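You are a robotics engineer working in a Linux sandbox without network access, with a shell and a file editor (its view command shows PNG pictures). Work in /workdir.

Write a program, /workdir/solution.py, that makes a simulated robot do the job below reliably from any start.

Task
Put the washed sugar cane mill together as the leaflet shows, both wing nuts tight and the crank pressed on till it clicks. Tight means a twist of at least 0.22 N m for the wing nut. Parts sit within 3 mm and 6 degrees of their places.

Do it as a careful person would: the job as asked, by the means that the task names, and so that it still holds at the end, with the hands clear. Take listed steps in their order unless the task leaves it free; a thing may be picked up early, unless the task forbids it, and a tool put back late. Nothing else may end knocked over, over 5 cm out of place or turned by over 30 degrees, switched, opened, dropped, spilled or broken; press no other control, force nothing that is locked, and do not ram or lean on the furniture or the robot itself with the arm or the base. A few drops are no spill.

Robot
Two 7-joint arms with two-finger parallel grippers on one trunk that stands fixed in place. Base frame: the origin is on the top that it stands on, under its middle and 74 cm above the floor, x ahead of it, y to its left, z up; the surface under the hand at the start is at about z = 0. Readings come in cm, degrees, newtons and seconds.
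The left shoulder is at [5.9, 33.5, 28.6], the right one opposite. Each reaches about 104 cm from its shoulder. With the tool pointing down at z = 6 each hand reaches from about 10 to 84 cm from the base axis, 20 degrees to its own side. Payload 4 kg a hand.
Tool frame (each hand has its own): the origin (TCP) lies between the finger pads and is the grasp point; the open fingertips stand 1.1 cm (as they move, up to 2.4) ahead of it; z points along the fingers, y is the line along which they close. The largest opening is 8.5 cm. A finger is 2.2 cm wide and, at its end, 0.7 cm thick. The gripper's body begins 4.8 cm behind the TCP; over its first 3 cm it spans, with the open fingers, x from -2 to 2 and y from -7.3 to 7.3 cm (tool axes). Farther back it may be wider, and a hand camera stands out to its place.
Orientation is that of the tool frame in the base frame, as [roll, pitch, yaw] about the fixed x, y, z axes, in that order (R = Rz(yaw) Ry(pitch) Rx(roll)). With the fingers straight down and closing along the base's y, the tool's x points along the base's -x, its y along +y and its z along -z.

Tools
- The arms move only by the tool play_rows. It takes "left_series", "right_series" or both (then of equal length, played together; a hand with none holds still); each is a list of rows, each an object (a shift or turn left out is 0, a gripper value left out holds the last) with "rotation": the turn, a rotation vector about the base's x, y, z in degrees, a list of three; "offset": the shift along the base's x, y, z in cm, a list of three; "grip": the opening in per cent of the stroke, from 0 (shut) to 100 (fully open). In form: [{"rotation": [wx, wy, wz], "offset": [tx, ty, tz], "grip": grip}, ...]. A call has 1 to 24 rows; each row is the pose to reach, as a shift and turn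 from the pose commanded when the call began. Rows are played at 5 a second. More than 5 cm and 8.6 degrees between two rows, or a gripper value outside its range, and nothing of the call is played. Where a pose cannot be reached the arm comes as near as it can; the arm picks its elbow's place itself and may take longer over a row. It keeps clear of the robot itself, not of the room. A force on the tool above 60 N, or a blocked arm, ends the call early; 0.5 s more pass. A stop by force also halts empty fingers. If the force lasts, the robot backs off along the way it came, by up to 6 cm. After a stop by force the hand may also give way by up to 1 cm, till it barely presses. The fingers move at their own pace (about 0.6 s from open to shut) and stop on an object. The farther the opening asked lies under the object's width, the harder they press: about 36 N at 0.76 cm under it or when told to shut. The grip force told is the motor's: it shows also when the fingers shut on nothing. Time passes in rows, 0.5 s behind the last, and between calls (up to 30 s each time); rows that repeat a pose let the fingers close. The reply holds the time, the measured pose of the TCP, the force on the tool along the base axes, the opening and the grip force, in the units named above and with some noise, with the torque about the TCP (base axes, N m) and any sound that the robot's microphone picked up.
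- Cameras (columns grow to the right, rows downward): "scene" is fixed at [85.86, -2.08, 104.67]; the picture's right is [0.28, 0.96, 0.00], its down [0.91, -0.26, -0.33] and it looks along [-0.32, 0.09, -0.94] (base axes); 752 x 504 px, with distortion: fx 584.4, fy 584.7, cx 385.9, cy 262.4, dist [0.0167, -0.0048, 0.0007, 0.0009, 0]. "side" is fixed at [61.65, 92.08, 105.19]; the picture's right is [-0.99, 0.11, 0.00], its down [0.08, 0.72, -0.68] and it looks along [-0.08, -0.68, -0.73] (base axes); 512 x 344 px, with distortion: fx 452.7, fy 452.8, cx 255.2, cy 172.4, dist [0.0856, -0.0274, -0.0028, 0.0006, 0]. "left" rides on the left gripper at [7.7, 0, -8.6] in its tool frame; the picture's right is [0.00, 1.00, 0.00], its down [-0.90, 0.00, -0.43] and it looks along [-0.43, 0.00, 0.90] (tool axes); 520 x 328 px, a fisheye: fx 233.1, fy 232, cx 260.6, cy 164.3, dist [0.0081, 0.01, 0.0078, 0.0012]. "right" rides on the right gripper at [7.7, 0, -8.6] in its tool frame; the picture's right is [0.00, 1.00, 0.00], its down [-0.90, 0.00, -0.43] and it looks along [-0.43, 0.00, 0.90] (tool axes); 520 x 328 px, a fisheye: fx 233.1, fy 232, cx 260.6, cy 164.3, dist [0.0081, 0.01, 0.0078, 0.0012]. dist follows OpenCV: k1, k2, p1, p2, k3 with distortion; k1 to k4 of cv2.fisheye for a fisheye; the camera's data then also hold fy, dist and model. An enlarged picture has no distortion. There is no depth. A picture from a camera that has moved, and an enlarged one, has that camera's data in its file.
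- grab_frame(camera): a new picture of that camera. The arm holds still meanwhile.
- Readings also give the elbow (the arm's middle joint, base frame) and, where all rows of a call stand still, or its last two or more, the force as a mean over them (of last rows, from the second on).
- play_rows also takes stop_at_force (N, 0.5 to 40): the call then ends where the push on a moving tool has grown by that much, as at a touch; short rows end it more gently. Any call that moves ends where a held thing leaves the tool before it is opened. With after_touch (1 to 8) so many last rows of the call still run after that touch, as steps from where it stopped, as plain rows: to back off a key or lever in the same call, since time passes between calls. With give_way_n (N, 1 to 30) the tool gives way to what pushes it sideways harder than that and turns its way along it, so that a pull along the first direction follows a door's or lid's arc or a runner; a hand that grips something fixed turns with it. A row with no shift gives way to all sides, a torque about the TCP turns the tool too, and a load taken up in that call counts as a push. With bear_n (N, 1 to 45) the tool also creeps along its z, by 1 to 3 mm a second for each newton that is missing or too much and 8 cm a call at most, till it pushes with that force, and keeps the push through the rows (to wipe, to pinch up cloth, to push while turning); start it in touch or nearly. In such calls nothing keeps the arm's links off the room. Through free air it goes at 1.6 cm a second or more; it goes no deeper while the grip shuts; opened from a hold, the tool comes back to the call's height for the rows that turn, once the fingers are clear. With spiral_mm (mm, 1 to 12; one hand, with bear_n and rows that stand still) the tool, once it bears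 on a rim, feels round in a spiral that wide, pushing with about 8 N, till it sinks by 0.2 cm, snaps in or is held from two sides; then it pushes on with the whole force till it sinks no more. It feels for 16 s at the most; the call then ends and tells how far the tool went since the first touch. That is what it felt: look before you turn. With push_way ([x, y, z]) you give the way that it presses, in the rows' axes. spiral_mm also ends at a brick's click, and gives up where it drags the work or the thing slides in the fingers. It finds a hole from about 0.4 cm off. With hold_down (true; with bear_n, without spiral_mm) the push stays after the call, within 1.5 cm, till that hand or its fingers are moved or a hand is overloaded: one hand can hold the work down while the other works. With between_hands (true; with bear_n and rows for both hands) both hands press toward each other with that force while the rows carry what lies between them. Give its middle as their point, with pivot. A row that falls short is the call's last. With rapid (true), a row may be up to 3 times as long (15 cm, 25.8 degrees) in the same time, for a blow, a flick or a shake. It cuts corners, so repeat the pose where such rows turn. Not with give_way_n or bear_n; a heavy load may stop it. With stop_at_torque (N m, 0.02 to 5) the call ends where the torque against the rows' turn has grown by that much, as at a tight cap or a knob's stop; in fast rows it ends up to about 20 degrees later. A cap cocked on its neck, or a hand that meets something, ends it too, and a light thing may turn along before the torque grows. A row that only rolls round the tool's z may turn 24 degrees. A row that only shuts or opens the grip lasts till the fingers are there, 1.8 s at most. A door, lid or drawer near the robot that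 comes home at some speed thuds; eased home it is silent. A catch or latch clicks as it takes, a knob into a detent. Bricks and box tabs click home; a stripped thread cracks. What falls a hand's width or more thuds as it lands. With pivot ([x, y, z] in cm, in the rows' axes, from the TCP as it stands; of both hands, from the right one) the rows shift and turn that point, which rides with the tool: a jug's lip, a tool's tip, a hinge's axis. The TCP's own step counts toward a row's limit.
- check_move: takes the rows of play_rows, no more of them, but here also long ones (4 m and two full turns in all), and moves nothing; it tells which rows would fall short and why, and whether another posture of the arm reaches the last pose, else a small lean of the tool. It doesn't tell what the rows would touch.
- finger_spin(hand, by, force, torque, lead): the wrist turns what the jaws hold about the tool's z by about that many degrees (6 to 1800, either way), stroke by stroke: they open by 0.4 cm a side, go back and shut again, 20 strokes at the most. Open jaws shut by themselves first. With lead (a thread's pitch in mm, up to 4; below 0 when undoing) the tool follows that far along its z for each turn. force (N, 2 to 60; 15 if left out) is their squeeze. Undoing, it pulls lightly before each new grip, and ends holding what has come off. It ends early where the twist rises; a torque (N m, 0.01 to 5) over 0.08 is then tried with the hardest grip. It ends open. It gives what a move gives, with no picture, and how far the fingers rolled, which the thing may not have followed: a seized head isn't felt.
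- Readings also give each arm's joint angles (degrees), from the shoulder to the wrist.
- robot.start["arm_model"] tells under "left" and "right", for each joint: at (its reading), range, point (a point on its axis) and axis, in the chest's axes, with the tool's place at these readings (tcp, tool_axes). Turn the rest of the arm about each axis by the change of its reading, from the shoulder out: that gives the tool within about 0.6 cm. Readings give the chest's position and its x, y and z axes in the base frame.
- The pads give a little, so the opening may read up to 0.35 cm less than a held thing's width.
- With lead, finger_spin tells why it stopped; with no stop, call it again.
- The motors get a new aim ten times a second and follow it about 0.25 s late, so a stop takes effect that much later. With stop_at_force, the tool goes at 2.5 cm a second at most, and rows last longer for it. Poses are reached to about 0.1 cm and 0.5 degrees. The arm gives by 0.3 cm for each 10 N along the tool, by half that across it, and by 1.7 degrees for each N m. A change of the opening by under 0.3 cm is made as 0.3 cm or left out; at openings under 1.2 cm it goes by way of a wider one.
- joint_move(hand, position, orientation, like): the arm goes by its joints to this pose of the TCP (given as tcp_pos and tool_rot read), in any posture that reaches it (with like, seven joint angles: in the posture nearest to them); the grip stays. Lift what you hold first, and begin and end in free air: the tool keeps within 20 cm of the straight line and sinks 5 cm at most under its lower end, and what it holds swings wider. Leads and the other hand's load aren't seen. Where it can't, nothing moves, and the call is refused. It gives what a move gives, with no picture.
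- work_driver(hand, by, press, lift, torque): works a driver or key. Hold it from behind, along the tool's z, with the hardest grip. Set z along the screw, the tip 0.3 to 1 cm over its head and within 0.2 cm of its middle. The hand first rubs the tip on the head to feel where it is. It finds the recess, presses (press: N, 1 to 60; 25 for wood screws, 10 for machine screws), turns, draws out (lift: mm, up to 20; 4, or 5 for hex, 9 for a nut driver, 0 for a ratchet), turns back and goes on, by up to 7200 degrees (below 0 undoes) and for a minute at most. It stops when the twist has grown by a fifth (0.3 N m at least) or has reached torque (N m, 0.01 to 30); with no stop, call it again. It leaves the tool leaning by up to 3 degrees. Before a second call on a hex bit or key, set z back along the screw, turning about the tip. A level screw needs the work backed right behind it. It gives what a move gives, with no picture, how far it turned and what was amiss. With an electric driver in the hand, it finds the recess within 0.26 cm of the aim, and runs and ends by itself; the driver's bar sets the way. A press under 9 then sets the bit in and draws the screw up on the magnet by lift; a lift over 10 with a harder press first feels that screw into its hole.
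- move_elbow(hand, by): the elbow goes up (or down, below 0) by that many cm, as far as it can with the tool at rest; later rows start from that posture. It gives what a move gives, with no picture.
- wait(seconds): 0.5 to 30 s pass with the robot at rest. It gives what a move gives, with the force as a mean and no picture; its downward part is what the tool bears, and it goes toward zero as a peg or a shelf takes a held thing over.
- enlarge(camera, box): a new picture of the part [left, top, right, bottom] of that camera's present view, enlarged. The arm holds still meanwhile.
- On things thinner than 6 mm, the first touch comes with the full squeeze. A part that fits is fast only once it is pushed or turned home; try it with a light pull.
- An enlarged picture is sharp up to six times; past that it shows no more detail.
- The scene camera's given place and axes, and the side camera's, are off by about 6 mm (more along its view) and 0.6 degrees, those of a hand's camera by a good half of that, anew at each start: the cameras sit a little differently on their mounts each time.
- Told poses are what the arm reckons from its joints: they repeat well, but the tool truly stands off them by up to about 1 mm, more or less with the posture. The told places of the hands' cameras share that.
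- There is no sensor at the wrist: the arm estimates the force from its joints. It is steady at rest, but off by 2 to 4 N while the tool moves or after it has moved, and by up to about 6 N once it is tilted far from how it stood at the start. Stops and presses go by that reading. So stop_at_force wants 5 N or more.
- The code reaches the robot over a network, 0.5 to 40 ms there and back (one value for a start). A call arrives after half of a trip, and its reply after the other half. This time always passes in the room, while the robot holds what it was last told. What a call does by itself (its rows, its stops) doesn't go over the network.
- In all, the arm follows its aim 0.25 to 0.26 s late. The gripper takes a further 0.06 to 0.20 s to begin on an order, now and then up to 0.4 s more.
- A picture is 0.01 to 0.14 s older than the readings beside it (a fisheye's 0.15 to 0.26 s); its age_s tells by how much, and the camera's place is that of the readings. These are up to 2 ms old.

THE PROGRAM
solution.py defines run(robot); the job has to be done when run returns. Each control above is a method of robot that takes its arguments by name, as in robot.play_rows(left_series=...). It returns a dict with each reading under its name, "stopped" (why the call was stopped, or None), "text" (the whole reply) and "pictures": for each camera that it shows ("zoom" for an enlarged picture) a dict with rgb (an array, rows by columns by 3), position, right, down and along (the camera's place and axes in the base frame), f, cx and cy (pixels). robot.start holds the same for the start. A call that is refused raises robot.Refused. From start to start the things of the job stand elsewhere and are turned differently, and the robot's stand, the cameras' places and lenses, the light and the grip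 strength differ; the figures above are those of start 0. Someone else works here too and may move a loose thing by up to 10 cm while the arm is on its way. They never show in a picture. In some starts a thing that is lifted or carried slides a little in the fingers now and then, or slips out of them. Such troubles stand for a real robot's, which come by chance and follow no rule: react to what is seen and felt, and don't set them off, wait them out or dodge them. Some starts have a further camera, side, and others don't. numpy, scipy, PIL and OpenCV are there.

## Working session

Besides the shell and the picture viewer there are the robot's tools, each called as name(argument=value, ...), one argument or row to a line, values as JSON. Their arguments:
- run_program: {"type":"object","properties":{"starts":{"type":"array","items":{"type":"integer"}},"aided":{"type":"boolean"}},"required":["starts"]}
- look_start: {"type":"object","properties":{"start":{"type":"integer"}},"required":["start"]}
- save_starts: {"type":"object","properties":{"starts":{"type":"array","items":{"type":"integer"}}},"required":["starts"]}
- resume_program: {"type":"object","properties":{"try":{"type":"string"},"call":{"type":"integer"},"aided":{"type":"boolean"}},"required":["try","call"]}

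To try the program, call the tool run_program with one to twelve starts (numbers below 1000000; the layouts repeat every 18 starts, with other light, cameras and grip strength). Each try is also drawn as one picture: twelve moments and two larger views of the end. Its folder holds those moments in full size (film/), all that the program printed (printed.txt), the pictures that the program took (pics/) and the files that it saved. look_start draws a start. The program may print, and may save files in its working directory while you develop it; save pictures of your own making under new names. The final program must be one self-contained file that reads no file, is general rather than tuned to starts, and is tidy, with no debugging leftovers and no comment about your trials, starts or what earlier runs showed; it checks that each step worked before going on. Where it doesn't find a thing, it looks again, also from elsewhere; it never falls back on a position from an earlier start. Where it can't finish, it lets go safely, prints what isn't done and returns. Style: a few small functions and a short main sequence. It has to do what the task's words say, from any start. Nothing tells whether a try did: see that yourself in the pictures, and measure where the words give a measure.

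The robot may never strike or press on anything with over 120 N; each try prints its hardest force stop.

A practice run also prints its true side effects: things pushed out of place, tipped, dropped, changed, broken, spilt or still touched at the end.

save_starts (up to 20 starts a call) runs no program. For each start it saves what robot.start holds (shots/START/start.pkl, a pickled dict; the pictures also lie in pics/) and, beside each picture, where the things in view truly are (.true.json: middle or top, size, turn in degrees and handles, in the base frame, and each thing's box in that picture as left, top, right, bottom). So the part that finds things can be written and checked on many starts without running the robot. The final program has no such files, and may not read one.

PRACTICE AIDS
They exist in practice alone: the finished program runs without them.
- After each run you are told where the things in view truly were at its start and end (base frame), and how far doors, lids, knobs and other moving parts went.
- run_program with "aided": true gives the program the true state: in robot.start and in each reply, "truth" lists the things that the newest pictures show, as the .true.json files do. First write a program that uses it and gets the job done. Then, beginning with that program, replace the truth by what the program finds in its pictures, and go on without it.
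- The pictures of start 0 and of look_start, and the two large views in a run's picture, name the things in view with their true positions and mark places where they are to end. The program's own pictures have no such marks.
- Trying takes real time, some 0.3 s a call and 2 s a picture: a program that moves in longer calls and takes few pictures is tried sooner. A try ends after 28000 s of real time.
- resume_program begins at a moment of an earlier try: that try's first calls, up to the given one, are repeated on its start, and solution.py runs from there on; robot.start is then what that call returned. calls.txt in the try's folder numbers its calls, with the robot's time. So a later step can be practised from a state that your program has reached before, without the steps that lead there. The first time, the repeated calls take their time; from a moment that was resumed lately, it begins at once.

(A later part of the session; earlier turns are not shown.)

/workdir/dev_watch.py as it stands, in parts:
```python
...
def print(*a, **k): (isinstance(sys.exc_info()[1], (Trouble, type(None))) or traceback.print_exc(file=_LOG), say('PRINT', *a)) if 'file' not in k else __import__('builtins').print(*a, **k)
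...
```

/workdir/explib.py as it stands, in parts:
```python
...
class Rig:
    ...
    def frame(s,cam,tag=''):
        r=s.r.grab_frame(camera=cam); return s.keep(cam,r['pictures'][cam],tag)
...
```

run_program(
  starts=[178,179,180,181,182,183,184,185,190,191],
)

```text
start 178: the program ran to its end; ended at 1221 s after 753 calls; force stops 0; side effects: none; picture: runs/064_start178/film.png
truly, at the start (base frame, cm): blue mill frame middle [51.9, 2.8, 7.6], turned 109.0 degrees; juice pan middle [58.8, -33.5, 1.9], turned -130.0 degrees; sieve plate middle [59.8, -17.5, 2.9], turned 95.0 degrees; grooved lower roller middle [47.2, 37.4, 2.8], turned 170.0 degrees; fluted drive roller middle [39.9, 39.6, 2.8], turned 172.0 degrees; brass bearing block middle [56.8, -20.3, 2.4], turned 26.0 degrees; brass bearing block middle [51.3, -13.2, 2.4], turned -11.0 degrees; blue top plate middle [44.9, -18.7, 2.0], turned 95.0 degrees; wing nut middle [54.3, 44.2, 1.5], turned -157.0 degrees; wing nut middle [54.2, 49.0, 1.6], turned 125.0 degrees; mill crank middle [58.4, 33.0, 2.1], turned 174.0 degrees; long dark parts board middle [50.8, 38.0, 0.8], turned 84.0 degrees; cane mill leaflet middle [19.9, 2.1, 13.3], turned 80.0 degrees; wide dark parts board middle [52.8, -23.6, 0.9], turned 95.0 degrees
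truly, at the end (base frame, cm): blue mill frame middle [51.9, 2.8, 7.6], turned 109.0 degrees; juice pan middle [52.2, 2.9, 2.5], turned 109.0 degrees; sieve plate middle [55.5, 4.1, 3.9], turned 109.0 degrees; grooved lower roller middle [48.4, 1.6, 6.4], turned 19.0 degrees; fluted drive roller middle [48.0, 2.8, 10.6], turned 19.0 degrees; brass bearing block middle [46.7, 6.5, 8.5], turned 109.0 degrees; brass bearing block middle [50.1, -3.3, 8.5], turned 109.0 degrees; blue top plate middle [48.3, 1.6, 12.6], turned 109.0 degrees; wing nut middle [48.5, 7.1, 14.9], turned 91.0 degrees; wing nut middle [48.2, -4.0, 14.9], turned -80.0 degrees; mill crank middle [44.9, 12.8, 6.8], turned 18.0 degrees
The mill is put together: both wing nuts are tight and the crank has clicked on.

start 179: the program ran to its end; ended at 1295 s after 786 calls; force stops 0; side effects: none; picture: runs/064_start179/film.png
truly, at the start (base frame, cm): blue mill frame middle [49.1, -1.3, 7.6], turned 126.0 degrees; juice pan middle [77.4, -31.1, 1.8], turned 146.0 degrees; sieve plate middle [67.2, -13.4, 2.9], turned 135.0 degrees; grooved lower roller middle [26.0, 15.6, 2.8], turned -127.0 degrees; fluted drive roller middle [20.5, 10.4, 2.8], turned -126.0 degrees; brass bearing block middle [68.7, -27.4, 2.4], turned -155.0 degrees; brass bearing block middle [52.0, -13.2, 0.9], turned 175.0 degrees; blue top plate middle [55.2, -25.7, 1.6], turned -103.0 degrees; wing nut middle [24.9, 25.4, 1.6], turned 86.0 degrees; wing nut middle [30.5, 31.5, 1.6], turned 7.0 degrees; mill crank middle [35.4, 23.1, 2.1], turned -126.0 degrees; cane mill leaflet middle [27.6, -27.9, 13.3], turned 143.0 degrees; long dark parts board middle [27.3, 19.0, 0.8], turned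 144.0 degrees
truly, at the end (base frame, cm): blue mill frame middle [49.1, -1.3, 7.6], turned 126.0 degrees; juice pan middle [49.3, -1.1, 2.5], turned 126.0 degrees; sieve plate middle [52.2, 0.9, 3.9], turned -54.0 degrees; grooved lower roller middle [46.1, -3.6, 6.4], turned 36.0 degrees; fluted drive roller middle [45.3, -2.5, 10.6], turned 36.0 degrees; brass bearing block middle [49.2, -7.8, 8.5], turned -54.0 degrees; brass bearing block middle [43.0, 0.7, 8.5], turned -54.0 degrees; blue top plate middle [46.1, -3.5, 12.6], turned -54.0 degrees; wing nut middle [44.5, 1.8, 14.9], turned -167.0 degrees; wing nut middle [47.6, -8.8, 14.9], turned 168.0 degrees; mill crank middle [39.5, 6.1, 6.8], turned 36.0 degrees
The mill is put together: both wing nuts are tight and the crank has clicked on.

start 180: the program ran to its end; ended at 1440 s after 857 calls; force stops 0; side effects: none; picture: runs/064_start180/film.png
truly, at the start (base frame, cm): blue mill frame middle [46.1, -0.7, 7.6], turned 117.0 degrees; juice pan middle [74.0, -26.2, 1.9], turned -133.0 degrees; sieve plate middle [67.2, -13.4, 2.9], turned 135.0 degrees; grooved lower roller middle [24.7, 13.7, 2.8], turned -132.0 degrees; fluted drive roller middle [18.7, 9.0, 2.8], turned -131.0 degrees; brass bearing block middle [74.7, -16.9, 2.4], turned 35.0 degrees; brass bearing block middle [56.5, -15.2, 2.4], turned 155.0 degrees; blue top plate middle [54.3, -25.0, 1.6], turned 46.0 degrees; wing nut middle [25.3, 28.7, 1.6], turned 44.0 degrees; wing nut middle [30.7, 30.6, 1.6], turned 38.0 degrees; mill crank middle [34.7, 20.3, 2.1], turned -131.0 degrees; cane mill leaflet middle [22.2, -19.2, 13.3], turned 131.0 degrees; long dark parts board middle [26.2,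 17.0, 0.8], turned 139.0 degrees; wide dark parts board middle [65.8, -22.6, 0.9], turned 135.0 degrees
truly, at the end (base frame, cm): blue mill frame middle [46.1, -0.7, 7.6], turned 117.0 degrees; juice pan middle [46.3, -0.6, 2.5], turned 117.0 degrees; sieve plate middle [49.4, 1.0, 3.9], turned -63.0 degrees; grooved lower roller middle [42.7, -2.4, 6.4], turned 25.0 degrees; fluted drive roller middle [42.2, -1.2, 10.6], turned 27.0 degrees; brass bearing block middle [40.4, 2.3, 8.5], turned 117.0 degrees; brass bearing block middle [45.1, -7.0, 8.5], turned 117.0 degrees; blue top plate middle [42.7, -2.4, 12.6], turned 117.0 degrees; wing nut middle [43.4, -7.9, 14.9], turned -175.0 degrees; wing nut middle [42.1, 3.1, 14.9], turned -167.0 degrees; mill crank middle [37.8, 8.2, 6.8], turned 26.0 degrees
fit_part: the drive roller does not go in
fit_part: the wing nut has left the fingers
The mill is put together: both wing nuts are tight and the crank has clicked on.

start 181: the program ran to its end; ended at 1368 s after 838 calls; force stops 0; side effects: none; picture: runs/064_start181/film.png
truly, at the start (base frame, cm): blue mill frame middle [50.2, -3.3, 7.6], turned 69.0 degrees; juice pan middle [53.4, -44.1, 1.9], turned 177.0 degrees; sieve plate middle [58.4, -28.8, 2.9], turned 92.0 degrees; grooved lower roller middle [49.2, 26.3, 2.8], turned 171.0 degrees; fluted drive roller middle [41.8, 28.4, 2.8], turned 172.0 degrees; brass bearing block middle [61.2, -37.2, 2.4], turned 15.0 degrees; brass bearing block middle [54.4, -16.6, 1.6], turned 83.0 degrees; blue top plate middle [43.4, -29.2, 2.0], turned 92.0 degrees; wing nut middle [57.4, 34.2, 1.9], turned 85.0 degrees; wing nut middle [63.8, 38.9, 0.7], turned -145.0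 degrees; mill crank middle [60.4, 22.2, 2.1], turned 175.0 degrees; long dark parts board middle [52.8, 27.0, 0.8], turned 85.0 degrees; cane mill leaflet middle [20.6, 4.1, 13.3], turned 87.0 degrees; wide dark parts board middle [51.1, -34.5, 0.9], turned 92.0 degrees
truly, at the end (base frame, cm): blue mill frame middle [50.1, -3.3, 7.6], turned 69.0 degrees; juice pan middle [50.3, -3.5, 2.5], turned 70.0 degrees; sieve plate middle [53.5, -4.7, 3.9], turned 70.0 degrees; grooved lower roller middle [46.5, -2.0, 6.4], turned 159.0 degrees; fluted drive roller middle [47.0, -0.8, 10.6], turned -21.0 degrees; brass bearing block middle [44.7, -6.9, 8.5], turned 69.0 degrees; brass bearing block middle [48.4, 2.9, 8.5], turned -111.0 degrees; blue top plate middle [46.6, -2.0, 12.6], turned 70.0 degrees; wing nut middle [42.9, -6.2, 14.9], turned -89.0 degrees; wing nut middle [50.2, 2.2, 14.9], turned -76.0 degrees; mill crank middle [50.9, 8.8, 6.8], turned -21.0 degrees
fit_part: the bearing block has left the fingers
fit_part: the bearing block has left the fingers
fit_part: the wing nut has left the fingers
The mill is put together: both wing nuts are tight and the crank has clicked on.

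start 182: the program ran to its end; ended at 1241 s after 777 calls; force stops 0; side effects: none; picture: runs/064_start182/film.png
truly, at the start (base frame, cm): blue mill frame middle [46.6, -2.5, 7.6], turned 128.0 degrees; juice pan middle [73.1, -34.9, 1.8], turned -59.0 degrees; sieve plate middle [67.2, -13.4, 2.9], turned 135.0 degrees; grooved lower roller middle [24.7, 17.3, 2.8], turned -135.0 degrees; fluted drive roller middle [18.5, 12.9, 2.8], turned -134.0 degrees; brass bearing block middle [71.3, -21.6, 2.4], turned 9.0 degrees; brass bearing block middle [56.8, -9.1, 1.6], turned -159.0 degrees; blue top plate middle [59.2, -28.5, 2.0], turned 91.0 degrees; wing nut middle [25.7, 29.9, 1.6], turned -60.0 degrees; wing nut middle [23.7, 37.7, 0.8], turned 111.0 degrees; mill crank middle [35.1, 23.3, 2.1], turned -134.0 degrees; cane mill leaflet middle [23.2, -23.1, 13.3], turned 129.0 degrees; wide dark parts board middle [65.8, -22.6, 0.9], turned 135.0 degrees; long dark parts board middle [26.4, 20.5, 0.8], turned 136.0 degrees
truly, at the end (base frame, cm): blue mill frame middle [46.6, -2.6, 7.6], turned 129.0 degrees; juice pan middle [46.9, -2.4, 2.5], turned 129.0 degrees; sieve plate middle [49.7, -0.2, 3.9], turned 128.0 degrees; grooved lower roller middle [43.8, -5.0, 6.4], turned 38.0 degrees; fluted drive roller middle [42.9, -3.9, 10.6], turned 39.0 degrees; brass bearing block middle [40.5, -0.8, 8.5], turned -52.0 degrees; brass bearing block middle [47.0, -9.0, 8.5], turned 129.0 degrees; blue top plate middle [43.8, -4.9, 12.6], turned -52.0 degrees; wing nut middle [41.9, 0.4, 14.9], turned -80.0 degrees; wing nut middle [45.4, -10.2, 14.9], turned -103.0 degrees; mill crank middle [36.8, 4.5, 6.8], turned 38.0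 degrees
truly, parts that move: brown carton left wall turns from 90 (shut) to 0 (open) degrees: 2 at the start, 2 to 2 on the way, 2 at the end; brown carton left top flap turns from 90 (shut) to 0 (open) degrees: 0 at the start, 0 to 0 on the way, 0 at the end; brown carton front top flap turns from 90 (shut) to 0 (open) degrees: 0 at the start, 0 to 0 on the way, 0 at the end
The mill is put together: both wing nuts are tight and the crank has clicked on.

start 183: the program ran to its end; ended at 1345 s after 815 calls; force stops 0; side effects: none; picture: runs/064_start183/film.png
truly, at the start (base frame, cm): blue mill frame middle [46.4, -4.6, 7.6], turned 164.0 degrees; juice pan middle [78.6, -33.8, 1.6], turned -177.0 degrees; sieve plate middle [67.8, -12.4, 2.9], turned 135.0 degrees; grooved lower roller middle [23.2, 15.4, 2.8], turned -124.0 degrees; fluted drive roller middle [18.2, 9.6, 2.8], turned -122.0 degrees; brass bearing block middle [71.7, -17.7, 2.4], turned 87.0 degrees; brass bearing block middle [64.5, -14.1, 2.4], turned 83.0 degrees; blue top plate middle [54.7, -26.0, 1.6], turned -148.0 degrees; wing nut middle [23.4, 27.1, 1.6], turned -125.0 degrees; wing nut middle [23.3, 32.2, 1.9], turned 149.0 degrees; mill crank middle [31.9, 23.7, 2.1], turned -121.0 degrees; long dark parts board middle [24.2, 18.9, 0.8], turned 149.0 degrees; cane mill leaflet middle [29.9, -30.0, 13.3], turned 131.0 degrees
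truly, at the end (base frame, cm): blue mill frame middle [46.4, -4.6, 7.6], turned 164.0 degrees; juice pan middle [46.5, -4.4, 2.5], turned 164.0 degrees; sieve plate middle [47.4, -1.0, 3.9], turned 165.0 degrees; grooved lower roller middle [45.4, -8.2, 6.4], turned -105.0 degrees; fluted drive roller middle [44.1, -7.9, 10.6], turned 74.0 degrees; brass bearing block middle [50.4, -9.6, 8.5], turned 164.0 degrees; brass bearing block middle [40.4, -6.8, 8.5], turned 164.0 degrees; blue top plate middle [45.4, -8.2, 12.6], turned 164.0 degrees; wing nut middle [49.9, -11.5, 14.9], turned -99.0 degrees; wing nut middle [40.9, -5.0, 14.9], turned 103.0 degrees; mill crank middle [34.1, -5.3, 6.8], turned -105.0 degrees
fit_part: the juice pan has left the fingers
fit_part: the juice pan is out of reach this way
fit_part: the wing nut has left the fingers
The mill is put together: both wing nuts are tight and the crank has clicked on.

start 184: the program ran to its end; ended at 1171 s after 736 calls; force stops 0; side effects: none; picture: runs/064_start184/film.png
truly, at the start (base frame, cm): blue mill frame middle [52.2, -6.7, 7.6], turned 102.0 degrees; juice pan middle [50.5, -40.3, 1.9], turned 90.0 degrees; sieve plate middle [58.0, -27.0, 2.9], turned 90.0 degrees; grooved lower roller middle [47.5, 25.5, 2.8], turned 179.0 degrees; fluted drive roller middle [40.0, 26.9, 2.8], turned -180.0 degrees; brass bearing block middle [54.3, -46.8, 1.6], turned 79.0 degrees; brass bearing block middle [52.3, -24.7, 2.4], turned 112.0 degrees; blue top plate middle [38.8, -28.2, 1.6], turned 137.0 degrees; wing nut middle [55.3, 31.5, 1.6], turned -87.0 degrees; wing nut middle [56.9, 41.3, 0.8], turned 154.0 degrees; mill crank middle [59.1, 22.3, 2.1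], turned 180.0 degrees; wide dark parts board middle [50.5, -32.5, 0.9], turned 90.0 degrees; long dark parts board middle [51.0, 26.5, 0.8], turned 90.0 degrees; cane mill leaflet middle [19.2, -6.0, 13.3], turned 91.0 degrees
truly, at the end (base frame, cm): blue mill frame middle [52.2, -6.7, 7.6], turned 103.0 degrees; juice pan middle [52.5, -6.6, 2.5], turned 103.0 degrees; sieve plate middle [55.9, -5.8, 3.9], turned 102.0 degrees; grooved lower roller middle [48.6, -7.7, 6.4], turned -167.0 degrees; fluted drive roller middle [48.3, -6.3, 10.6], turned 13.0 degrees; brass bearing block middle [47.5, -2.5, 8.5], turned 103.0 degrees; brass bearing block middle [49.7, -12.6, 8.5], turned 103.0 degrees; blue top plate middle [48.6, -7.6, 12.6], turned -77.0 degrees; wing nut middle [49.3, -2.1, 14.9], turned -76.0 degrees; wing nut middle [47.9, -13.0, 14.9], turned 95.0 degrees; mill crank middle [46.4, 3.9, 6.8], turned 12.0 degrees
The mill is put together: both wing nuts are tight and the crank has clicked on.

start 185: the program ran to its end; ended at 1215 s after 764 calls; force stops 0; side effects: none; picture: runs/064_start185/film.png
truly, at the start (base frame, cm): blue mill frame middle [49.2, 6.8, 7.6], turned 99.0 degrees; juice pan middle [50.5, -30.3, 1.9], turned 90.0 degrees; sieve plate middle [58.0, -17.0, 2.9], turned 90.0 degrees; grooved lower roller middle [50.3, 33.4, 2.8], turned -178.0 degrees; fluted drive roller middle [42.7, 34.4, 2.8], turned -177.0 degrees; brass bearing block middle [51.3, -39.9, 1.6], turned 97.0 degrees; brass bearing block middle [53.8, -7.3, 1.6], turned -30.0 degrees; blue top plate middle [46.5, -16.3, 2.0], turned 179.0 degrees; wing nut middle [58.5, 38.0, 1.6], turned -99.0 degrees; wing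 nut middle [55.2, 50.2, 0.8], turned -94.0 degrees; mill crank middle [62.0, 30.7, 2.1], turned -177.0 degrees; cane mill leaflet middle [19.5, -1.0, 13.3], turned 79.0 degrees; wide dark parts board middle [50.5, -22.5, 0.9], turned 90.0 degrees; long dark parts board middle [53.7, 34.5, 0.8], turned 93.0 degrees
truly, at the end (base frame, cm): blue mill frame middle [49.2, 6.7, 7.6], turned 100.0 degrees; juice pan middle [49.4, 6.7, 2.5], turned 100.0 degrees; sieve plate middle [52.9, 7.3, 3.9], turned 100.0 degrees; grooved lower roller middle [45.5, 6.1, 6.4], turned -170.0 degrees; fluted drive roller middle [45.3, 7.4, 10.6], turned 10.0 degrees; brass bearing block middle [46.3, 1.0, 8.5], turned 100.0 degrees; brass bearing block middle [44.6, 11.2, 8.5], turned -80.0 degrees; blue top plate middle [45.5, 6.2, 12.6], turned -80.0 degrees; wing nut middle [46.5, 11.5, 14.9], turned -69.0 degrees; wing nut middle [44.5, 0.6, 14.9], turned 97.0 degrees; mill crank middle [43.8, 17.6, 6.8], turned 9.0 degrees
The mill is put together: both wing nuts are tight and the crank has clicked on.

start 190: the program ran to its end; ended at 1286 s after 780 calls; force stops 0; side effects: none; picture: runs/064_start190/film.png
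truly, at the start (base frame, cm): blue mill frame middle [47.8, -3.9, 7.6], turned 126.0 degrees; juice pan middle [80.3, -25.0, 1.9], turned -141.0 degrees; sieve plate middle [67.2, -13.4, 2.9], turned 135.0 degrees; grooved lower roller middle [24.9, 14.1, 2.8], turned -134.0 degrees; fluted drive roller middle [18.8, 9.6, 2.8], turned -133.0 degrees; brass bearing block middle [65.9, -21.3, 2.4], turned 80.0 degrees; brass bearing block middle [61.5, -5.1, 0.9], turned -49.0 degrees; blue top plate middle [53.2, -24.4, 1.6], turned 17.0 degrees; wing nut middle [29.0, 24.5, 1.6], turned 179.0 degrees; wing nut middle [21.3, 35.8, 0.8], turned -38.0 degrees; mill crank middle [35.1, 20.4, 2.1], turned -133.0 degrees; cane mill leaflet middle [26.2, -26.6, 13.3], turned 133.0 degrees; wide dark parts board middle [65.8, -22.6, 0.9], turned 135.0 degrees; long dark parts board middle [26.6, 17.3, 0.8], turned 137.0 degrees
truly, at the end (base frame, cm): blue mill frame middle [47.8, -3.9, 7.6], turned 126.0 degrees; juice pan middle [47.9, -3.8, 2.5], turned 126.0 degrees; sieve plate middle [50.8, -1.7, 3.9], turned 126.0 degrees; grooved lower roller middle [44.8, -6.2, 6.4], turned -144.0 degrees; fluted drive roller middle [44.0, -5.1, 10.6], turned 36.0 degrees; brass bearing block middle [41.7, -1.9, 8.5], turned 126.0 degrees; brass bearing block middle [47.8, -10.4, 8.5], turned 126.0 degrees; blue top plate middle [44.8, -6.2, 12.6], turned -54.0 degrees; wing nut middle [43.3, -0.8, 14.9], turned -88.0 degrees; wing nut middle [46.2, -11.5, 14.9], turned -85.0 degrees; mill crank middle [38.2, 3.6, 6.8], turned 35.0 degrees
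The mill is put together: both wing nuts are tight and the crank has clicked on.

start 191: the program ran to its end; ended at 1364 s after 804 calls; force stops 0; side effects: none; picture: runs/064_start191/film.png
truly, at the start (base frame, cm): blue mill frame middle [44.8, -1.8, 7.6], turned 125.0 degrees; juice pan middle [74.5, -29.3, 1.9], turned -115.0 degrees; sieve plate middle [67.2, -13.4, 2.9], turned 135.0 degrees; grooved lower roller middle [26.2, 17.8, 2.8], turned -142.0 degrees; fluted drive roller middle [19.5, 14.2, 2.8], turned -141.0 degrees; brass bearing block middle [64.7, -20.8, 2.4], turned 135.0 degrees; brass bearing block middle [56.7, -9.6, 1.6], turned 169.0 degrees; blue top plate middle [56.6, -24.0, 2.0], turned 135.0 degrees; wing nut middle [25.2, 27.6, 1.6], turned 106.0 degrees; wing nut middle [22.3, 38.2, 0.8], turned -24.0 degrees; mill crank middle [37.2, 22.6, 2.1], turned -141.0 degrees; cane mill leaflet middle [26.5, -25.7, 13.3], turned 131.0 degrees; long dark parts board middle [28.3, 20.8, 0.8], turned 129.0 degrees
truly, at the end (base frame, cm): blue mill frame middle [44.8, -1.9, 7.6], turned 125.0 degrees; juice pan middle [45.1, -1.7, 2.5], turned 125.0 degrees; sieve plate middle [47.9, 0.3, 3.9], turned -55.0 degrees; grooved lower roller middle [41.8, -4.1, 6.4], turned 35.0 degrees; fluted drive roller middle [41.1, -2.9, 10.6], turned 35.0 degrees; brass bearing block middle [44.7, -8.3, 8.5], turned 125.0 degrees; brass bearing block middle [38.8, 0.2, 8.5], turned 125.0 degrees; blue top plate middle [41.8, -4.1, 12.6], turned -55.0 degrees; wing nut middle [43.2, -9.4, 14.9], turned 164.0 degrees; wing nut middle [40.4, 1.3, 14.9], turned -171.0 degrees; mill crank middle [35.4, 5.8, 6.8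], turned 34.0 degrees
fit_part: something is in the way
fit_part: the wing nut is not between the fingers
The mill is put together: both wing nuts are tight and the crank has clicked on.
```

```bash
cd /workdir && cat > /tmp/chk.py <<'E'
import numpy as np
# frame(x,y,yaw); pan, sieve, lower, drive, block, block, plate, nut, nut  (x,y)
R={178:[(51.9,2.8,109),(52.2,2.9),(55.5,4.1),(48.4,1.6),(48.0,2.8),(46.7,6.5),(50.1,-3.3),(48.3,1.6),(48.5,7.1),(48.2,-4.0)],
179:[(49.1,-1.3,126),(49.3,-1.1),(52.2,0.9),(46.1,-3.6),(45.3,-2.5),(49.2,-7.8),(43.0,0.7),(46.1,-3.5),(44.5,1.8),(47.6,-8.8)],
180:[(46.1,-0.7,117),(46.3,-0.6),(49.4,1.0),(42.7,-2.4),(42.2,-1.2),(40.4,2.3),(45.1,-7.0),(42.7,-2.4),(43.4,-7.9),(42.1,3.1)],
181:[(50.1,-3.3,69),(50.3,-3.5),(53.5,-4.7),(46.5,-2.0),(47.0,-0.8),(44.7,-6.9),(48.4,2.9),(46.6,-2.0),(42.9,-6.2),(50.2,2.2)],
182:[(46.6,-2.6,129),(46.9,-2.4),(49.7,-0.2),(43.8,-5.0),(42.9,-3.9),(40.5,-0.8),(47.0,-9.0),(43.8,-4.9),(41.9,0.4),(45.4,-10.2)],
183:[(46.4,-4.6,164),(46.5,-4.4),(47.4,-1.0),(45.4,-8.2),(44.1,-7.9),(50.4,-9.6),(40.4,-6.8),(45.4,-8.2),(49.9,-11.5),(40.9,-5.0)],
184:[(52.2,-6.7,103),(52.5,-6.6),(55.9,-5.8),(48.6,-7.7),(48.3,-6.3),(47.5,-2.5),(49.7,-12.6),(48.6,-7.6),(49.3,-2.1),(47.9,-13.0)],
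185:[(49.2,6.7,100),(49.4,6.7),(52.9,7.3),(45.5,6.1),(45.3,7.4),(46.3,1.0),(44.6,11.2),(45.5,6.2),(46.5,11.5),(44.5,0.6)],
190:[(47.8,-3.9,126),(47.9,-3.8),(50.8,-1.7),(44.8,-6.2),(44.0,-5.1),(41.7,-1.9),(47.8,-10.4),(44.8,-6.2),(43.3,-0.8),(46.2,-11.5)],
191:[(44.8,-1.9,125),(45.1,-1.7),(47.9,0.3),(41.8,-4.1),(41.1,-2.9),(44.7,-8.3),(38.8,0.2),(41.8,-4.1),(43.2,-9.4),(40.4,1.3)]}
B=[(5.21,3.77),(-5.21,3.77)]; N=[(5.21,1.86),(-5.21,5.68)]
S=[[(0,-.25)],[(0,-3.75)],[(0,3.77)],[(1.33,3.77)],B,B,[(0,3.77)],N,N]
for s,(f,*P) in R.items():
    a=np.radians(f[2]); M=np.array([[np.cos(a),np.sin(a)],[-np.sin(a),np.cos(a)]])
    print(s,[round(10*min(np.linalg.norm(M@(np.array(p)-f[:2])-q) for q in Q),1) for p,Q in zip(P,S)])
E
python3 /tmp/chk.py | sed 's/np.float64//g; s/[()]//g'; cmp solution.py old/solution_064.py && echo same; grep -n "open(\|pickle\|truth\|DEV\|say(\|trial\|debug\|TODO\|start 1\|start 0" solution.py
```

```text
178 [0.7, 1.0, 0.7, 1.0, 0.6, 0.9, 0.4, 0.6, 0.4]
179 [0.5, 0.7, 1.0, 0.7, 1.1, 0.1, 0.5, 0.4, 0.6]
180 [0.3, 0.4, 0.4, 0.7, 0.7, 0.5, 0.4, 0.2, 0.2]
181 [1.2, 1.2, 1.0, 1.1, 0.9, 0.5, 0.5, 0.8, 0.4]
182 [1.1, 1.9, 1.3, 0.8, 1.6, 0.6, 1.5, 1.2, 0.7]
183 [0.5, 0.3, 0.5, 0.5, 0.7, 0.5, 0.5, 0.6, 0.5]
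184 [0.7, 0.7, 1.7, 0.9, 1.5, 0.2, 0.9, 1.0, 0.8]
185 [0.6, 0.5, 0.6, 0.6, 1.3, 0.3, 1.6, 0.4, 0.2]
190 [1.1, 0.3, 1.0, 0.7, 0.1, 0.7, 1.0, 0.7, 0.8]
191 [1.1, 0.6, 1.0, 1.7, 0.3, 0.8, 1.0, 0.7, 1.1]
same
586:        def misses(trial):
589:                                   in zip(scene(trial * spread), found)])
```

View /workdir/runs/064_start180/film.png

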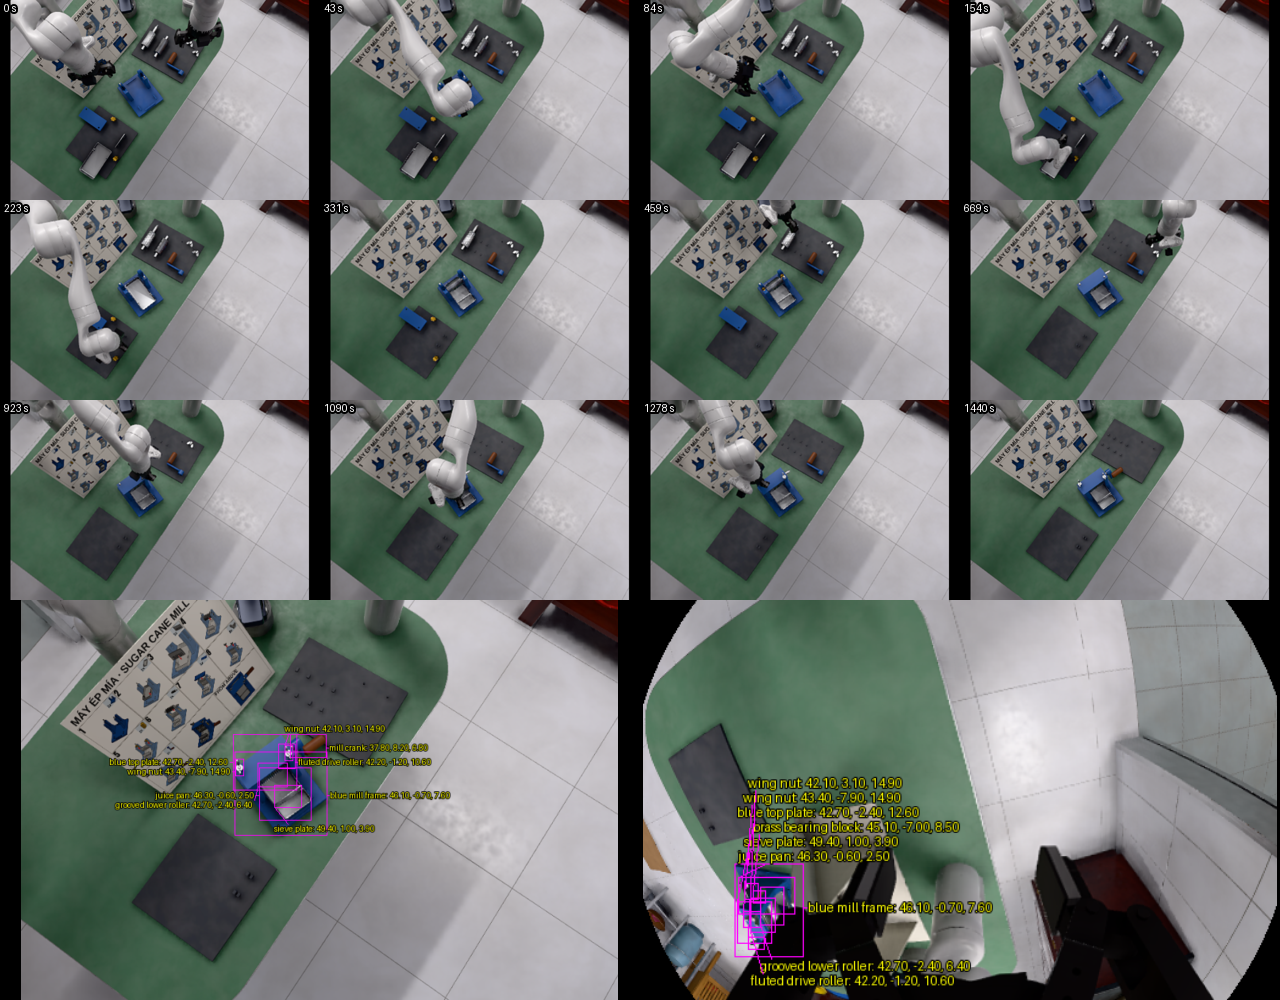

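run_program(
  starts=[186,187,188,189,192,193,194,195,209,215],
)

```text
start 186: the program ran to its end; ended at 1259 s after 758 calls; force stops 0; side effects: none; picture: runs/065_start186/film.png
truly, at the start (base frame, cm): blue mill frame middle [45.8, -4.3, 7.6], turned 127.0 degrees; juice pan middle [74.7, -26.6, 1.9], turned -41.0 degrees; sieve plate middle [67.2, -13.4, 2.9], turned 135.0 degrees; grooved lower roller middle [23.2, 13.5, 2.8], turned -140.0 degrees; fluted drive roller middle [16.6, 9.7, 2.8], turned -139.0 degrees; brass bearing block middle [73.5, -15.8, 2.4], turned -170.0 degrees; brass bearing block middle [62.6, -17.2, 2.4], turned 19.0 degrees; blue top plate middle [56.8, -27.5, 1.6], turned 49.0 degrees; wing nut middle [23.3, 24.8, 1.9], turned 131.0 degrees; wing nut middle [22.1, 37.0, 0.8], turned -22.0 degrees; mill crank middle [34.1, 18.6, 2.1], turned -139.0 degrees; wide dark parts board middle [65.8, -22.6, 0.9], turned 135.0 degrees; cane mill leaflet middle [21.0, -21.6, 13.3], turned 128.0 degrees; long dark parts board middle [25.2, 16.5, 0.8], turned 131.0 degrees
truly, at the end (base frame, cm): blue mill frame middle [45.8, -4.3, 7.6], turned 127.0 degrees; juice pan middle [46.0, -4.1, 2.5], turned 127.0 degrees; sieve plate middle [48.8, -1.9, 3.9], turned 127.0 degrees; grooved lower roller middle [42.8, -6.6, 6.4], turned -143.0 degrees; fluted drive roller middle [42.0, -5.4, 10.6], turned 37.0 degrees; brass bearing block middle [39.6, -2.3, 8.5], turned 127.0 degrees; brass bearing block middle [45.9, -10.7, 8.5], turned 127.0 degrees; blue top plate middle [42.8, -6.5, 12.6], turned -53.0 degrees; wing nut middle [41.2, -1.2, 14.9], turned 5.0 degrees; wing nut middle [44.3, -11.8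, 14.9], turned 150.0 degrees; mill crank middle [36.1, 3.1, 6.8], turned 36.0 degrees
The mill is put together: both wing nuts are tight and the crank has clicked on.

start 187: the program ran to its end; ended at 1232 s after 771 calls; force stops 0; side effects: none; picture: runs/065_start187/film.png
truly, at the start (base frame, cm): blue mill frame middle [51.3, -4.7, 7.6], turned 73.0 degrees; juice pan middle [51.0, -47.6, 1.7], turned -5.0 degrees; sieve plate middle [59.3, -27.2, 2.9], turned 90.0 degrees; grooved lower roller middle [48.5, 24.0, 2.8], turned -178.0 degrees; fluted drive roller middle [40.9, 25.1, 2.8], turned -177.0 degrees; brass bearing block middle [54.4, -33.7, 2.4], turned -123.0 degrees; brass bearing block middle [54.9, -21.2, 2.4], turned 27.0 degrees; blue top plate middle [44.3, -27.2, 2.0], turned 90.0 degrees; wing nut middle [61.0, 30.4, 1.6], turned 84.0 degrees; wing nut middle [59.5, 41.0, 0.8], turned -49.0 degrees; mill crank middle [60.2, 21.5, 2.1], turned -177.0 degrees; cane mill leaflet middle [21.6, -6.7, 13.3], turned 93.0 degrees; long dark parts board middle [51.9, 25.2, 0.8], turned 93.0 degrees; wide dark parts board middle [51.8, -32.7, 0.9], turned 90.0 degrees
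truly, at the end (base frame, cm): blue mill frame middle [51.2, -4.8, 7.6], turned 73.0 degrees; juice pan middle [51.5, -4.9, 2.5], turned 73.0 degrees; sieve plate middle [54.8, -5.9, 3.9], turned 73.0 degrees; grooved lower roller middle [47.6, -3.6, 6.4], turned 163.0 degrees; fluted drive roller middle [48.1, -2.4, 10.6], turned -17.0 degrees; brass bearing block middle [46.1, -8.7, 8.5], turned -107.0 degrees; brass bearing block middle [49.2, 1.3, 8.5], turned 73.0 degrees; blue top plate middle [47.6, -3.7, 12.6], turned 73.0 degrees; wing nut middle [44.3, -8.1, 14.9], turned -92.0 degrees; wing nut middle [51.0, 0.8, 14.9], turned -76.0 degrees; mill crank middle [51.4, 7.4, 6.8], turned -18.0 degrees
The mill is put together: both wing nuts are tight and the crank has clicked on.

start 188: the program ran to its end; ended at 1342 s after 827 calls; force stops 0; side effects: none; picture: runs/065_start188/film.png
truly, at the start (base frame, cm): blue mill frame middle [46.7, 9.8, 7.6], turned 97.0 degrees; juice pan middle [44.1, -35.0, 1.7], turned 147.0 degrees; sieve plate middle [53.3, -12.8, 2.9], turned 96.0 degrees; grooved lower roller middle [42.6, 42.4, 2.8], turned 174.0 degrees; fluted drive roller middle [35.2, 44.1, 2.8], turned 175.0 degrees; brass bearing block middle [46.4, -19.4, 2.4], turned 18.0 degrees; brass bearing block middle [46.7, -3.5, 1.6], turned 118.0 degrees; blue top plate middle [38.3, -14.2, 2.0], turned 96.0 degrees; wing nut middle [48.5, 49.3, 1.5], turned -55.0 degrees; wing nut middle [55.5, 53.9, 1.5], turned -34.0 degrees; mill crank middle [54.0, 38.7, 2.1], turned 178.0 degrees; cane mill leaflet middle [15.7, -0.9, 13.3], turned 90.0 degrees; long dark parts board middle [46.2, 43.2, 0.8], turned 88.0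 degrees; wide dark parts board middle [46.3, -19.0, 0.9], turned 96.0 degrees
truly, at the end (base frame, cm): blue mill frame middle [46.7, 9.7, 7.6], turned 97.0 degrees; juice pan middle [47.0, 9.8, 2.5], turned 96.0 degrees; sieve plate middle [50.5, 10.2, 3.9], turned 97.0 degrees; grooved lower roller middle [43.0, 9.2, 6.4], turned -173.0 degrees; fluted drive roller middle [42.9, 10.6, 10.6], turned 7.0 degrees; brass bearing block middle [42.4, 14.4, 8.5], turned -83.0 degrees; brass bearing block middle [43.6, 4.1, 8.5], turned 97.0 degrees; blue top plate middle [43.0, 9.3, 12.6], turned 97.0 degrees; wing nut middle [44.2, 14.7, 14.9], turned -55.0 degrees; wing nut middle [41.7, 3.9, 14.9], turned -85.0 degrees; mill crank middle [42.0, 20.9, 6.8], turned 6.0 degrees
fit_part: the drive roller has moved
fit_part: the drive roller has moved
The mill is put together: both wing nuts are tight and the crank has clicked on.

start 189: the program ran to its end; ended at 1324 s after 785 calls; force stops 0; side effects: none; picture: runs/065_start189/film.png
truly, at the start (base frame, cm): blue mill frame middle [45.4, -4.1, 7.6], turned 140.0 degrees; juice pan middle [73.1, -33.7, 1.9], turned 169.0 degrees; sieve plate middle [69.0, -14.1, 2.9], turned 135.0 degrees; grooved lower roller middle [26.2, 15.8, 2.8], turned -121.0 degrees; fluted drive roller middle [21.4, 9.8, 2.8], turned -120.0 degrees; brass bearing block middle [66.6, -21.5, 2.4], turned 135.0 degrees; brass bearing block middle [53.9, -12.3, 1.6], turned -48.0 degrees; blue top plate middle [54.7, -26.1, 2.0], turned -41.0 degrees; wing nut middle [24.2, 26.9, 1.6], turned -99.0 degrees; wing nut middle [28.1, 30.9, 1.6], turned 122.0 degrees; mill crank middle [34.4, 24.5,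 2.1], turned -118.0 degrees; cane mill leaflet middle [23.6, -24.8, 13.3], turned 134.0 degrees; long dark parts board middle [26.9, 19.4, 0.8], turned 152.0 degrees; wide dark parts board middle [67.7, -23.3, 0.9], turned 135.0 degrees
truly, at the end (base frame, cm): blue mill frame middle [45.4, -4.2, 7.6], turned 140.0 degrees; juice pan middle [45.6, -4.0, 2.5], turned 139.0 degrees; sieve plate middle [47.9, -1.4, 3.9], turned 139.0 degrees; grooved lower roller middle [43.1, -7.1, 6.4], turned -130.0 degrees; fluted drive roller middle [42.0, -6.2, 10.6], turned 50.0 degrees; brass bearing block middle [47.0, -10.4, 8.5], turned 140.0 degrees; brass bearing block middle [39.0, -3.6, 8.5], turned -40.0 degrees; blue top plate middle [43.0, -7.0, 12.6], turned -40.0 degrees; wing nut middle [45.7, -11.8, 14.9], turned 165.0 degrees; wing nut middle [40.2, -2.2, 14.9], turned -171.0 degrees; mill crank middle [34.3, 0.8, 6.8], turned 49.0 degrees
The mill is put together: both wing nuts are tight and the crank has clicked on.

start 192: the program ran to its end; ended at 1361 s after 835 calls; force stops 0; side effects: none; picture: runs/065_start192/film.png
truly, at the start (base frame, cm): blue mill frame middle [49.6, -1.3, 7.6], turned 153.0 degrees; juice pan middle [80.3, -29.3, 1.7], turned -129.0 degrees; sieve plate middle [66.5, -11.7, 2.9], turned 139.0 degrees; grooved lower roller middle [22.6, 16.3, 2.8], turned -136.0 degrees; fluted drive roller middle [16.3, 12.0, 2.8], turned -135.0 degrees; brass bearing block middle [73.4, -16.6, 2.4], turned 47.0 degrees; brass bearing block middle [59.2, -14.7, 2.4], turned 139.0 degrees; blue top plate middle [59.7, -29.9, 1.6], turned 176.0 degrees; wing nut middle [28.7, 28.3, 1.6], turned 76.0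 degrees; wing nut middle [23.8, 32.2, 1.6], turned -52.0 degrees; mill crank middle [33.1, 22.2, 2.1], turned -135.0 degrees; cane mill leaflet middle [27.9, -27.5, 13.3], turned 129.0 degrees; long dark parts board middle [24.4, 19.4, 0.8], turned 135.0 degrees; wide dark parts board middle [65.7, -21.0, 0.9], turned 139.0 degrees
truly, at the end (base frame, cm): blue mill frame middle [49.6, -1.3, 7.6], turned 153.0 degrees; juice pan middle [49.7, -1.1, 2.5], turned 153.0 degrees; sieve plate middle [51.2, 2.0, 3.9], turned 153.0 degrees; grooved lower roller middle [48.0, -4.7, 6.4], turned -116.0 degrees; fluted drive roller middle [46.8, -4.0, 10.6], turned 64.0 degrees; brass bearing block middle [52.6, -6.9, 8.5], turned 154.0 degrees; brass bearing block middle [43.2, -2.3, 8.5], turned 154.0 degrees; blue top plate middle [48.0, -4.7, 12.6], turned 153.0 degrees; wing nut middle [44.1, -0.6, 14.9], turned -88.0 degrees; wing nut middle [51.7, -8.7, 14.9], turned -88.0 degrees; mill crank middle [37.6, 0.9, 6.8], turned 63.0 degrees
fit_part: the drive roller does not go in
fit_part: the wing nut has left the fingers
The mill is put together: both wing nuts are tight and the crank has clicked on.

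start 193: the program ran to its end; ended at 1254 s after 772 calls; force stops 0; side effects: none; picture: runs/065_start193/film.png
truly, at the start (base frame, cm): blue mill frame middle [46.5, -3.4, 7.6], turned 110.0 degrees; juice pan middle [79.0, -22.4, 1.9], turned -22.0 degrees; sieve plate middle [66.6, -11.4, 2.9], turned 136.0 degrees; grooved lower roller middle [26.0, 17.1, 2.8], turned -144.0 degrees; fluted drive roller middle [19.2, 13.7, 2.8], turned -143.0 degrees; brass bearing block middle [69.2, -17.8, 2.4], turned 162.0 degrees; brass bearing block middle [63.0, -15.4, 2.4], turned 42.0 degrees; blue top plate middle [54.3, -23.4, 1.6], turned 72.0 degrees; wing nut middle [23.9, 27.4, 1.6], turned -138.0 degrees; wing nut middle [21.3, 36.2, 0.8], turned 116.0 degrees; mill crank middle [37.2, 21.5, 2.1], turned -143.0 degrees; cane mill leaflet middle [23.4, -24.4, 13.3], turned 138.0 degrees; long dark parts board middle [28.2, 20.0, 0.8], turned 127.0 degrees; wide dark parts board middle [65.4, -20.6, 0.9], turned 136.0 degrees
truly, at the end (base frame, cm): blue mill frame middle [46.5, -3.4, 7.6], turned 110.0 degrees; juice pan middle [46.7, -3.4, 2.5], turned 110.0 degrees; sieve plate middle [50.1, -2.2, 3.9], turned -70.0 degrees; grooved lower roller middle [43.0, -4.8, 6.4], turned 20.0 degrees; fluted drive roller middle [42.5, -3.5, 10.6], turned 20.0 degrees; brass bearing block middle [44.7, -9.6, 8.5], turned 110.0 degrees; brass bearing block middle [41.2, 0.2, 8.5], turned 110.0 degrees; blue top plate middle [43.0, -4.6, 12.6], turned 110.0 degrees; wing nut middle [43.0, 0.9, 14.9], turned -77.0 degrees; wing nut middle [42.9, -10.2, 14.9], turned -103.0 degrees; mill crank middle [39.3, 6.4, 6.8], turned 19.0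 degrees
The mill is put together: both wing nuts are tight and the crank has clicked on.

start 194: the program ran to its end; ended at 1763 s after 838 calls; force stops 0; side effects: none; picture: runs/065_start194/film.png
truly, at the start (base frame, cm): blue mill frame middle [45.5, 0.8, 7.6], turned 112.0 degrees; juice pan middle [41.6, -40.6, 1.8], turned -47.0 degrees; sieve plate middle [53.5, -22.0, 2.9], turned 86.0 degrees; grooved lower roller middle [45.2, 29.9, 2.8], turned -180.0 degrees; fluted drive roller middle [37.6, 30.9, 2.8], turned -179.0 degrees; brass bearing block middle [55.3, -34.0, 2.4], turned -171.0 degrees; brass bearing block middle [50.9, -17.1, 2.4], turned -155.0 degrees; blue top plate middle [35.0, -25.8, 1.6], turned -4.0 degrees; wing nut middle [52.2, 38.8, 1.9], turned 93.0 degrees; wing nut middle [53.8, 43.5, 0.8], turned 27.0 degrees; mill crank middle [56.9, 27.4, 2.1], turned -177.0 degrees; long dark parts board middle [48.6, 31.1, 0.8], turned 93.0 degrees; wide dark parts board middle [45.6, -27.0, 0.9], turned 86.0 degrees; cane mill leaflet middle [16.5, 5.6, 13.3], turned 88.0 degrees
truly, at the end (base frame, cm): blue mill frame middle [45.5, 0.8, 7.6], turned 112.0 degrees; juice pan middle [45.8, 0.9, 2.5], turned -68.0 degrees; sieve plate middle [50.3, 2.7, 2.0], turned 111.0 degrees; grooved lower roller middle [45.2, 29.9, 2.8], turned -180.0 degrees; fluted drive roller middle [37.6, 30.9, 2.8], turned -179.0 degrees; brass bearing block middle [55.3, -34.0, 2.4], turned -171.0 degrees; brass bearing block middle [50.9, -17.1, 2.4], turned -155.0 degrees; blue top plate middle [35.0, -25.8, 1.6], turned -4.0 degrees; wing nut middle [52.2, 38.8, 1.9], turned 93.0 degrees; wing nut middle [53.8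, 43.5, 0.8], turned 27.0 degrees; mill crank middle [56.9, 27.4, 2.1], turned -177.0 degrees
fit_part: the sieve is not to be seen
fit_part: the sieve is not to be seen
fit_part: the sieve is not to be seen
fit_part: the sieve is not to be seen
Stopped, as fit_part keeps failing. Not done: fit_part (sieve), fit_part (lower roller), fit_part (bearing block), fit_part (bearing block), fit_part (drive roller), fit_part (top plate), fit_part (wing nut), tighten (wing nut), fit_part (wing nut), tighten (wing nut), fit_part (crank)

start 195: the program ran to its end; ended at 1218 s after 762 calls; force stops 0; side effects: none; picture: runs/065_start195/film.png
truly, at the start (base frame, cm): blue mill frame middle [49.2, -3.5, 7.6], turned 152.0 degrees; juice pan middle [73.5, -35.5, 1.8], turned 167.0 degrees; sieve plate middle [67.2, -13.4, 2.9], turned 135.0 degrees; grooved lower roller middle [25.3, 16.5, 2.8], turned -139.0 degrees; fluted drive roller middle [18.8, 12.5, 2.8], turned -138.0 degrees; brass bearing block middle [67.0, -18.2, 2.4], turned 29.0 degrees; brass bearing block middle [62.7, -12.8, 2.4], turned -156.0 degrees; blue top plate middle [56.6, -24.0, 2.0], turned 135.0 degrees; wing nut middle [27.0, 30.8, 1.6], turned 46.0 degrees; wing nut middle [20.2, 39.8, 0.8], turned 58.0 degrees; mill crank middle [36.0, 21.8, 2.1], turned -138.0 degrees; cane mill leaflet middle [30.2, -28.8, 13.3], turned 130.0 degrees; long dark parts board middle [27.2, 19.5, 0.8], turned 132.0 degrees; wide dark parts board middle [65.8, -22.6, 0.9], turned 135.0 degrees
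truly, at the end (base frame, cm): blue mill frame middle [49.2, -3.5, 7.6], turned 152.0 degrees; juice pan middle [49.4, -3.3, 2.5], turned 152.0 degrees; sieve plate middle [51.0, -0.2, 3.9], turned 152.0 degrees; grooved lower roller middle [47.4, -6.9, 6.4], turned -118.0 degrees; fluted drive roller middle [46.3, -6.2, 10.6], turned 62.0 degrees; brass bearing block middle [42.8, -4.4, 8.5], turned 152.0 degrees; brass bearing block middle [52.1, -9.3, 8.5], turned -28.0 degrees; blue top plate middle [47.5, -6.8, 12.6], turned 152.0 degrees; wing nut middle [43.8, -2.7, 14.9], turned -80.0 degrees; wing nut middle [51.2, -10.9, 14.9], turned -83.0 degrees; mill crank middle [37.3, -1.0, 6.8], turned 62.0 degrees
fit_part: the bearing block has left the fingers
The mill is put together: both wing nuts are tight and the crank has clicked on.

start 209: the program ran to its end; ended at 1368 s after 797 calls; force stops 0; side effects: none; picture: runs/065_start209/film.png
truly, at the start (base frame, cm): blue mill frame middle [44.8, -1.9, 7.6], turned 125.0 degrees; juice pan middle [74.5, -29.3, 1.9], turned -115.0 degrees; sieve plate middle [67.2, -13.4, 2.9], turned 135.0 degrees; grooved lower roller middle [26.2, 17.8, 2.8], turned -142.0 degrees; fluted drive roller middle [19.5, 14.1, 2.8], turned -141.0 degrees; brass bearing block middle [64.7, -20.9, 2.4], turned 135.0 degrees; brass bearing block middle [56.7, -9.6, 1.6], turned 169.0 degrees; blue top plate middle [56.6, -24.0, 2.0], turned 135.0 degrees; wing nut middle [25.2, 27.6, 1.6], turned 106.0 degrees; wing nut middle [22.3, 38.2, 0.8], turned -24.0 degrees; mill crank middle [37.2, 22.6, 2.1], turned -141.0 degrees; cane mill leaflet middle [26.5, -25.7, 13.3], turned 131.0 degrees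; long dark parts board middle [28.3, 20.8, 0.8], turned 129.0 degrees; wide dark parts board middle [65.8, -22.6, 0.9], turned 135.0 degrees
truly, at the end (base frame, cm): blue mill frame middle [44.8, -1.9, 7.6], turned 125.0 degrees; juice pan middle [45.0, -1.7, 2.5], turned 125.0 degrees; sieve plate middle [47.9, 0.3, 3.9], turned -55.0 degrees; grooved lower roller middle [41.8, -4.1, 6.4], turned 35.0 degrees; fluted drive roller middle [41.1, -2.9, 10.6], turned 35.0 degrees; brass bearing block middle [38.8, 0.3, 8.5], turned 125.0 degrees; brass bearing block middle [44.7, -8.3, 8.5], turned 125.0 degrees; blue top plate middle [41.8, -4.0, 12.6], turned -55.0 degrees; wing nut middle [40.4, 1.4, 14.9], turned -89.0 degrees; wing nut middle [43.2, -9.4, 14.9], turned 179.0 degrees; mill crank middle [35.4, 5.8, 6.8], turned 34.0 degrees
fit_part: something is in the way
The mill is put together: both wing nuts are tight and the crank has clicked on.

start 215: the program ran to its end; ended at 1326 s after 800 calls; force stops 0; side effects: none; picture: runs/065_start215/film.png
truly, at the start (base frame, cm): blue mill frame middle [49.1, -1.3, 7.6], turned 126.0 degrees; juice pan middle [77.4, -31.1, 1.8], turned 146.0 degrees; sieve plate middle [67.2, -13.4, 2.9], turned 135.0 degrees; grooved lower roller middle [26.0, 15.6, 2.8], turned -127.0 degrees; fluted drive roller middle [20.4, 10.4, 2.8], turned -126.0 degrees; brass bearing block middle [68.7, -27.4, 2.4], turned -155.0 degrees; brass bearing block middle [52.0, -13.2, 0.9], turned 175.0 degrees; blue top plate middle [55.2, -25.7, 1.6], turned -103.0 degrees; wing nut middle [24.9, 25.4, 1.6], turned 86.0 degrees; wing nut middle [30.5, 31.5, 1.6], turned 7.0 degrees; mill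 crank middle [35.4, 23.1, 2.1], turned -126.0 degrees; cane mill leaflet middle [27.6, -28.0, 13.3], turned 143.0 degrees; long dark parts board middle [27.3, 19.0, 0.8], turned 144.0 degrees
truly, at the end (base frame, cm): blue mill frame middle [49.1, -1.3, 7.6], turned 126.0 degrees; juice pan middle [49.3, -1.0, 2.5], turned 126.0 degrees; sieve plate middle [52.1, 0.9, 3.9], turned -54.0 degrees; grooved lower roller middle [46.0, -3.5, 6.4], turned 36.0 degrees; fluted drive roller middle [45.3, -2.4, 10.6], turned 36.0 degrees; brass bearing block middle [49.1, -7.7, 8.5], turned -54.0 degrees; brass bearing block middle [43.0, 0.8, 8.5], turned -54.0 degrees; blue top plate middle [46.0, -3.4, 12.6], turned -54.0 degrees; wing nut middle [44.5, 1.9, 14.9], turned -179.0 degrees; wing nut middle [47.6, -8.8, 14.9], turned -81.0 degrees; mill crank middle [39.4, 6.2, 6.8], turned 35.0 degrees
The mill is put together: both wing nuts are tight and the crank has clicked on.
```

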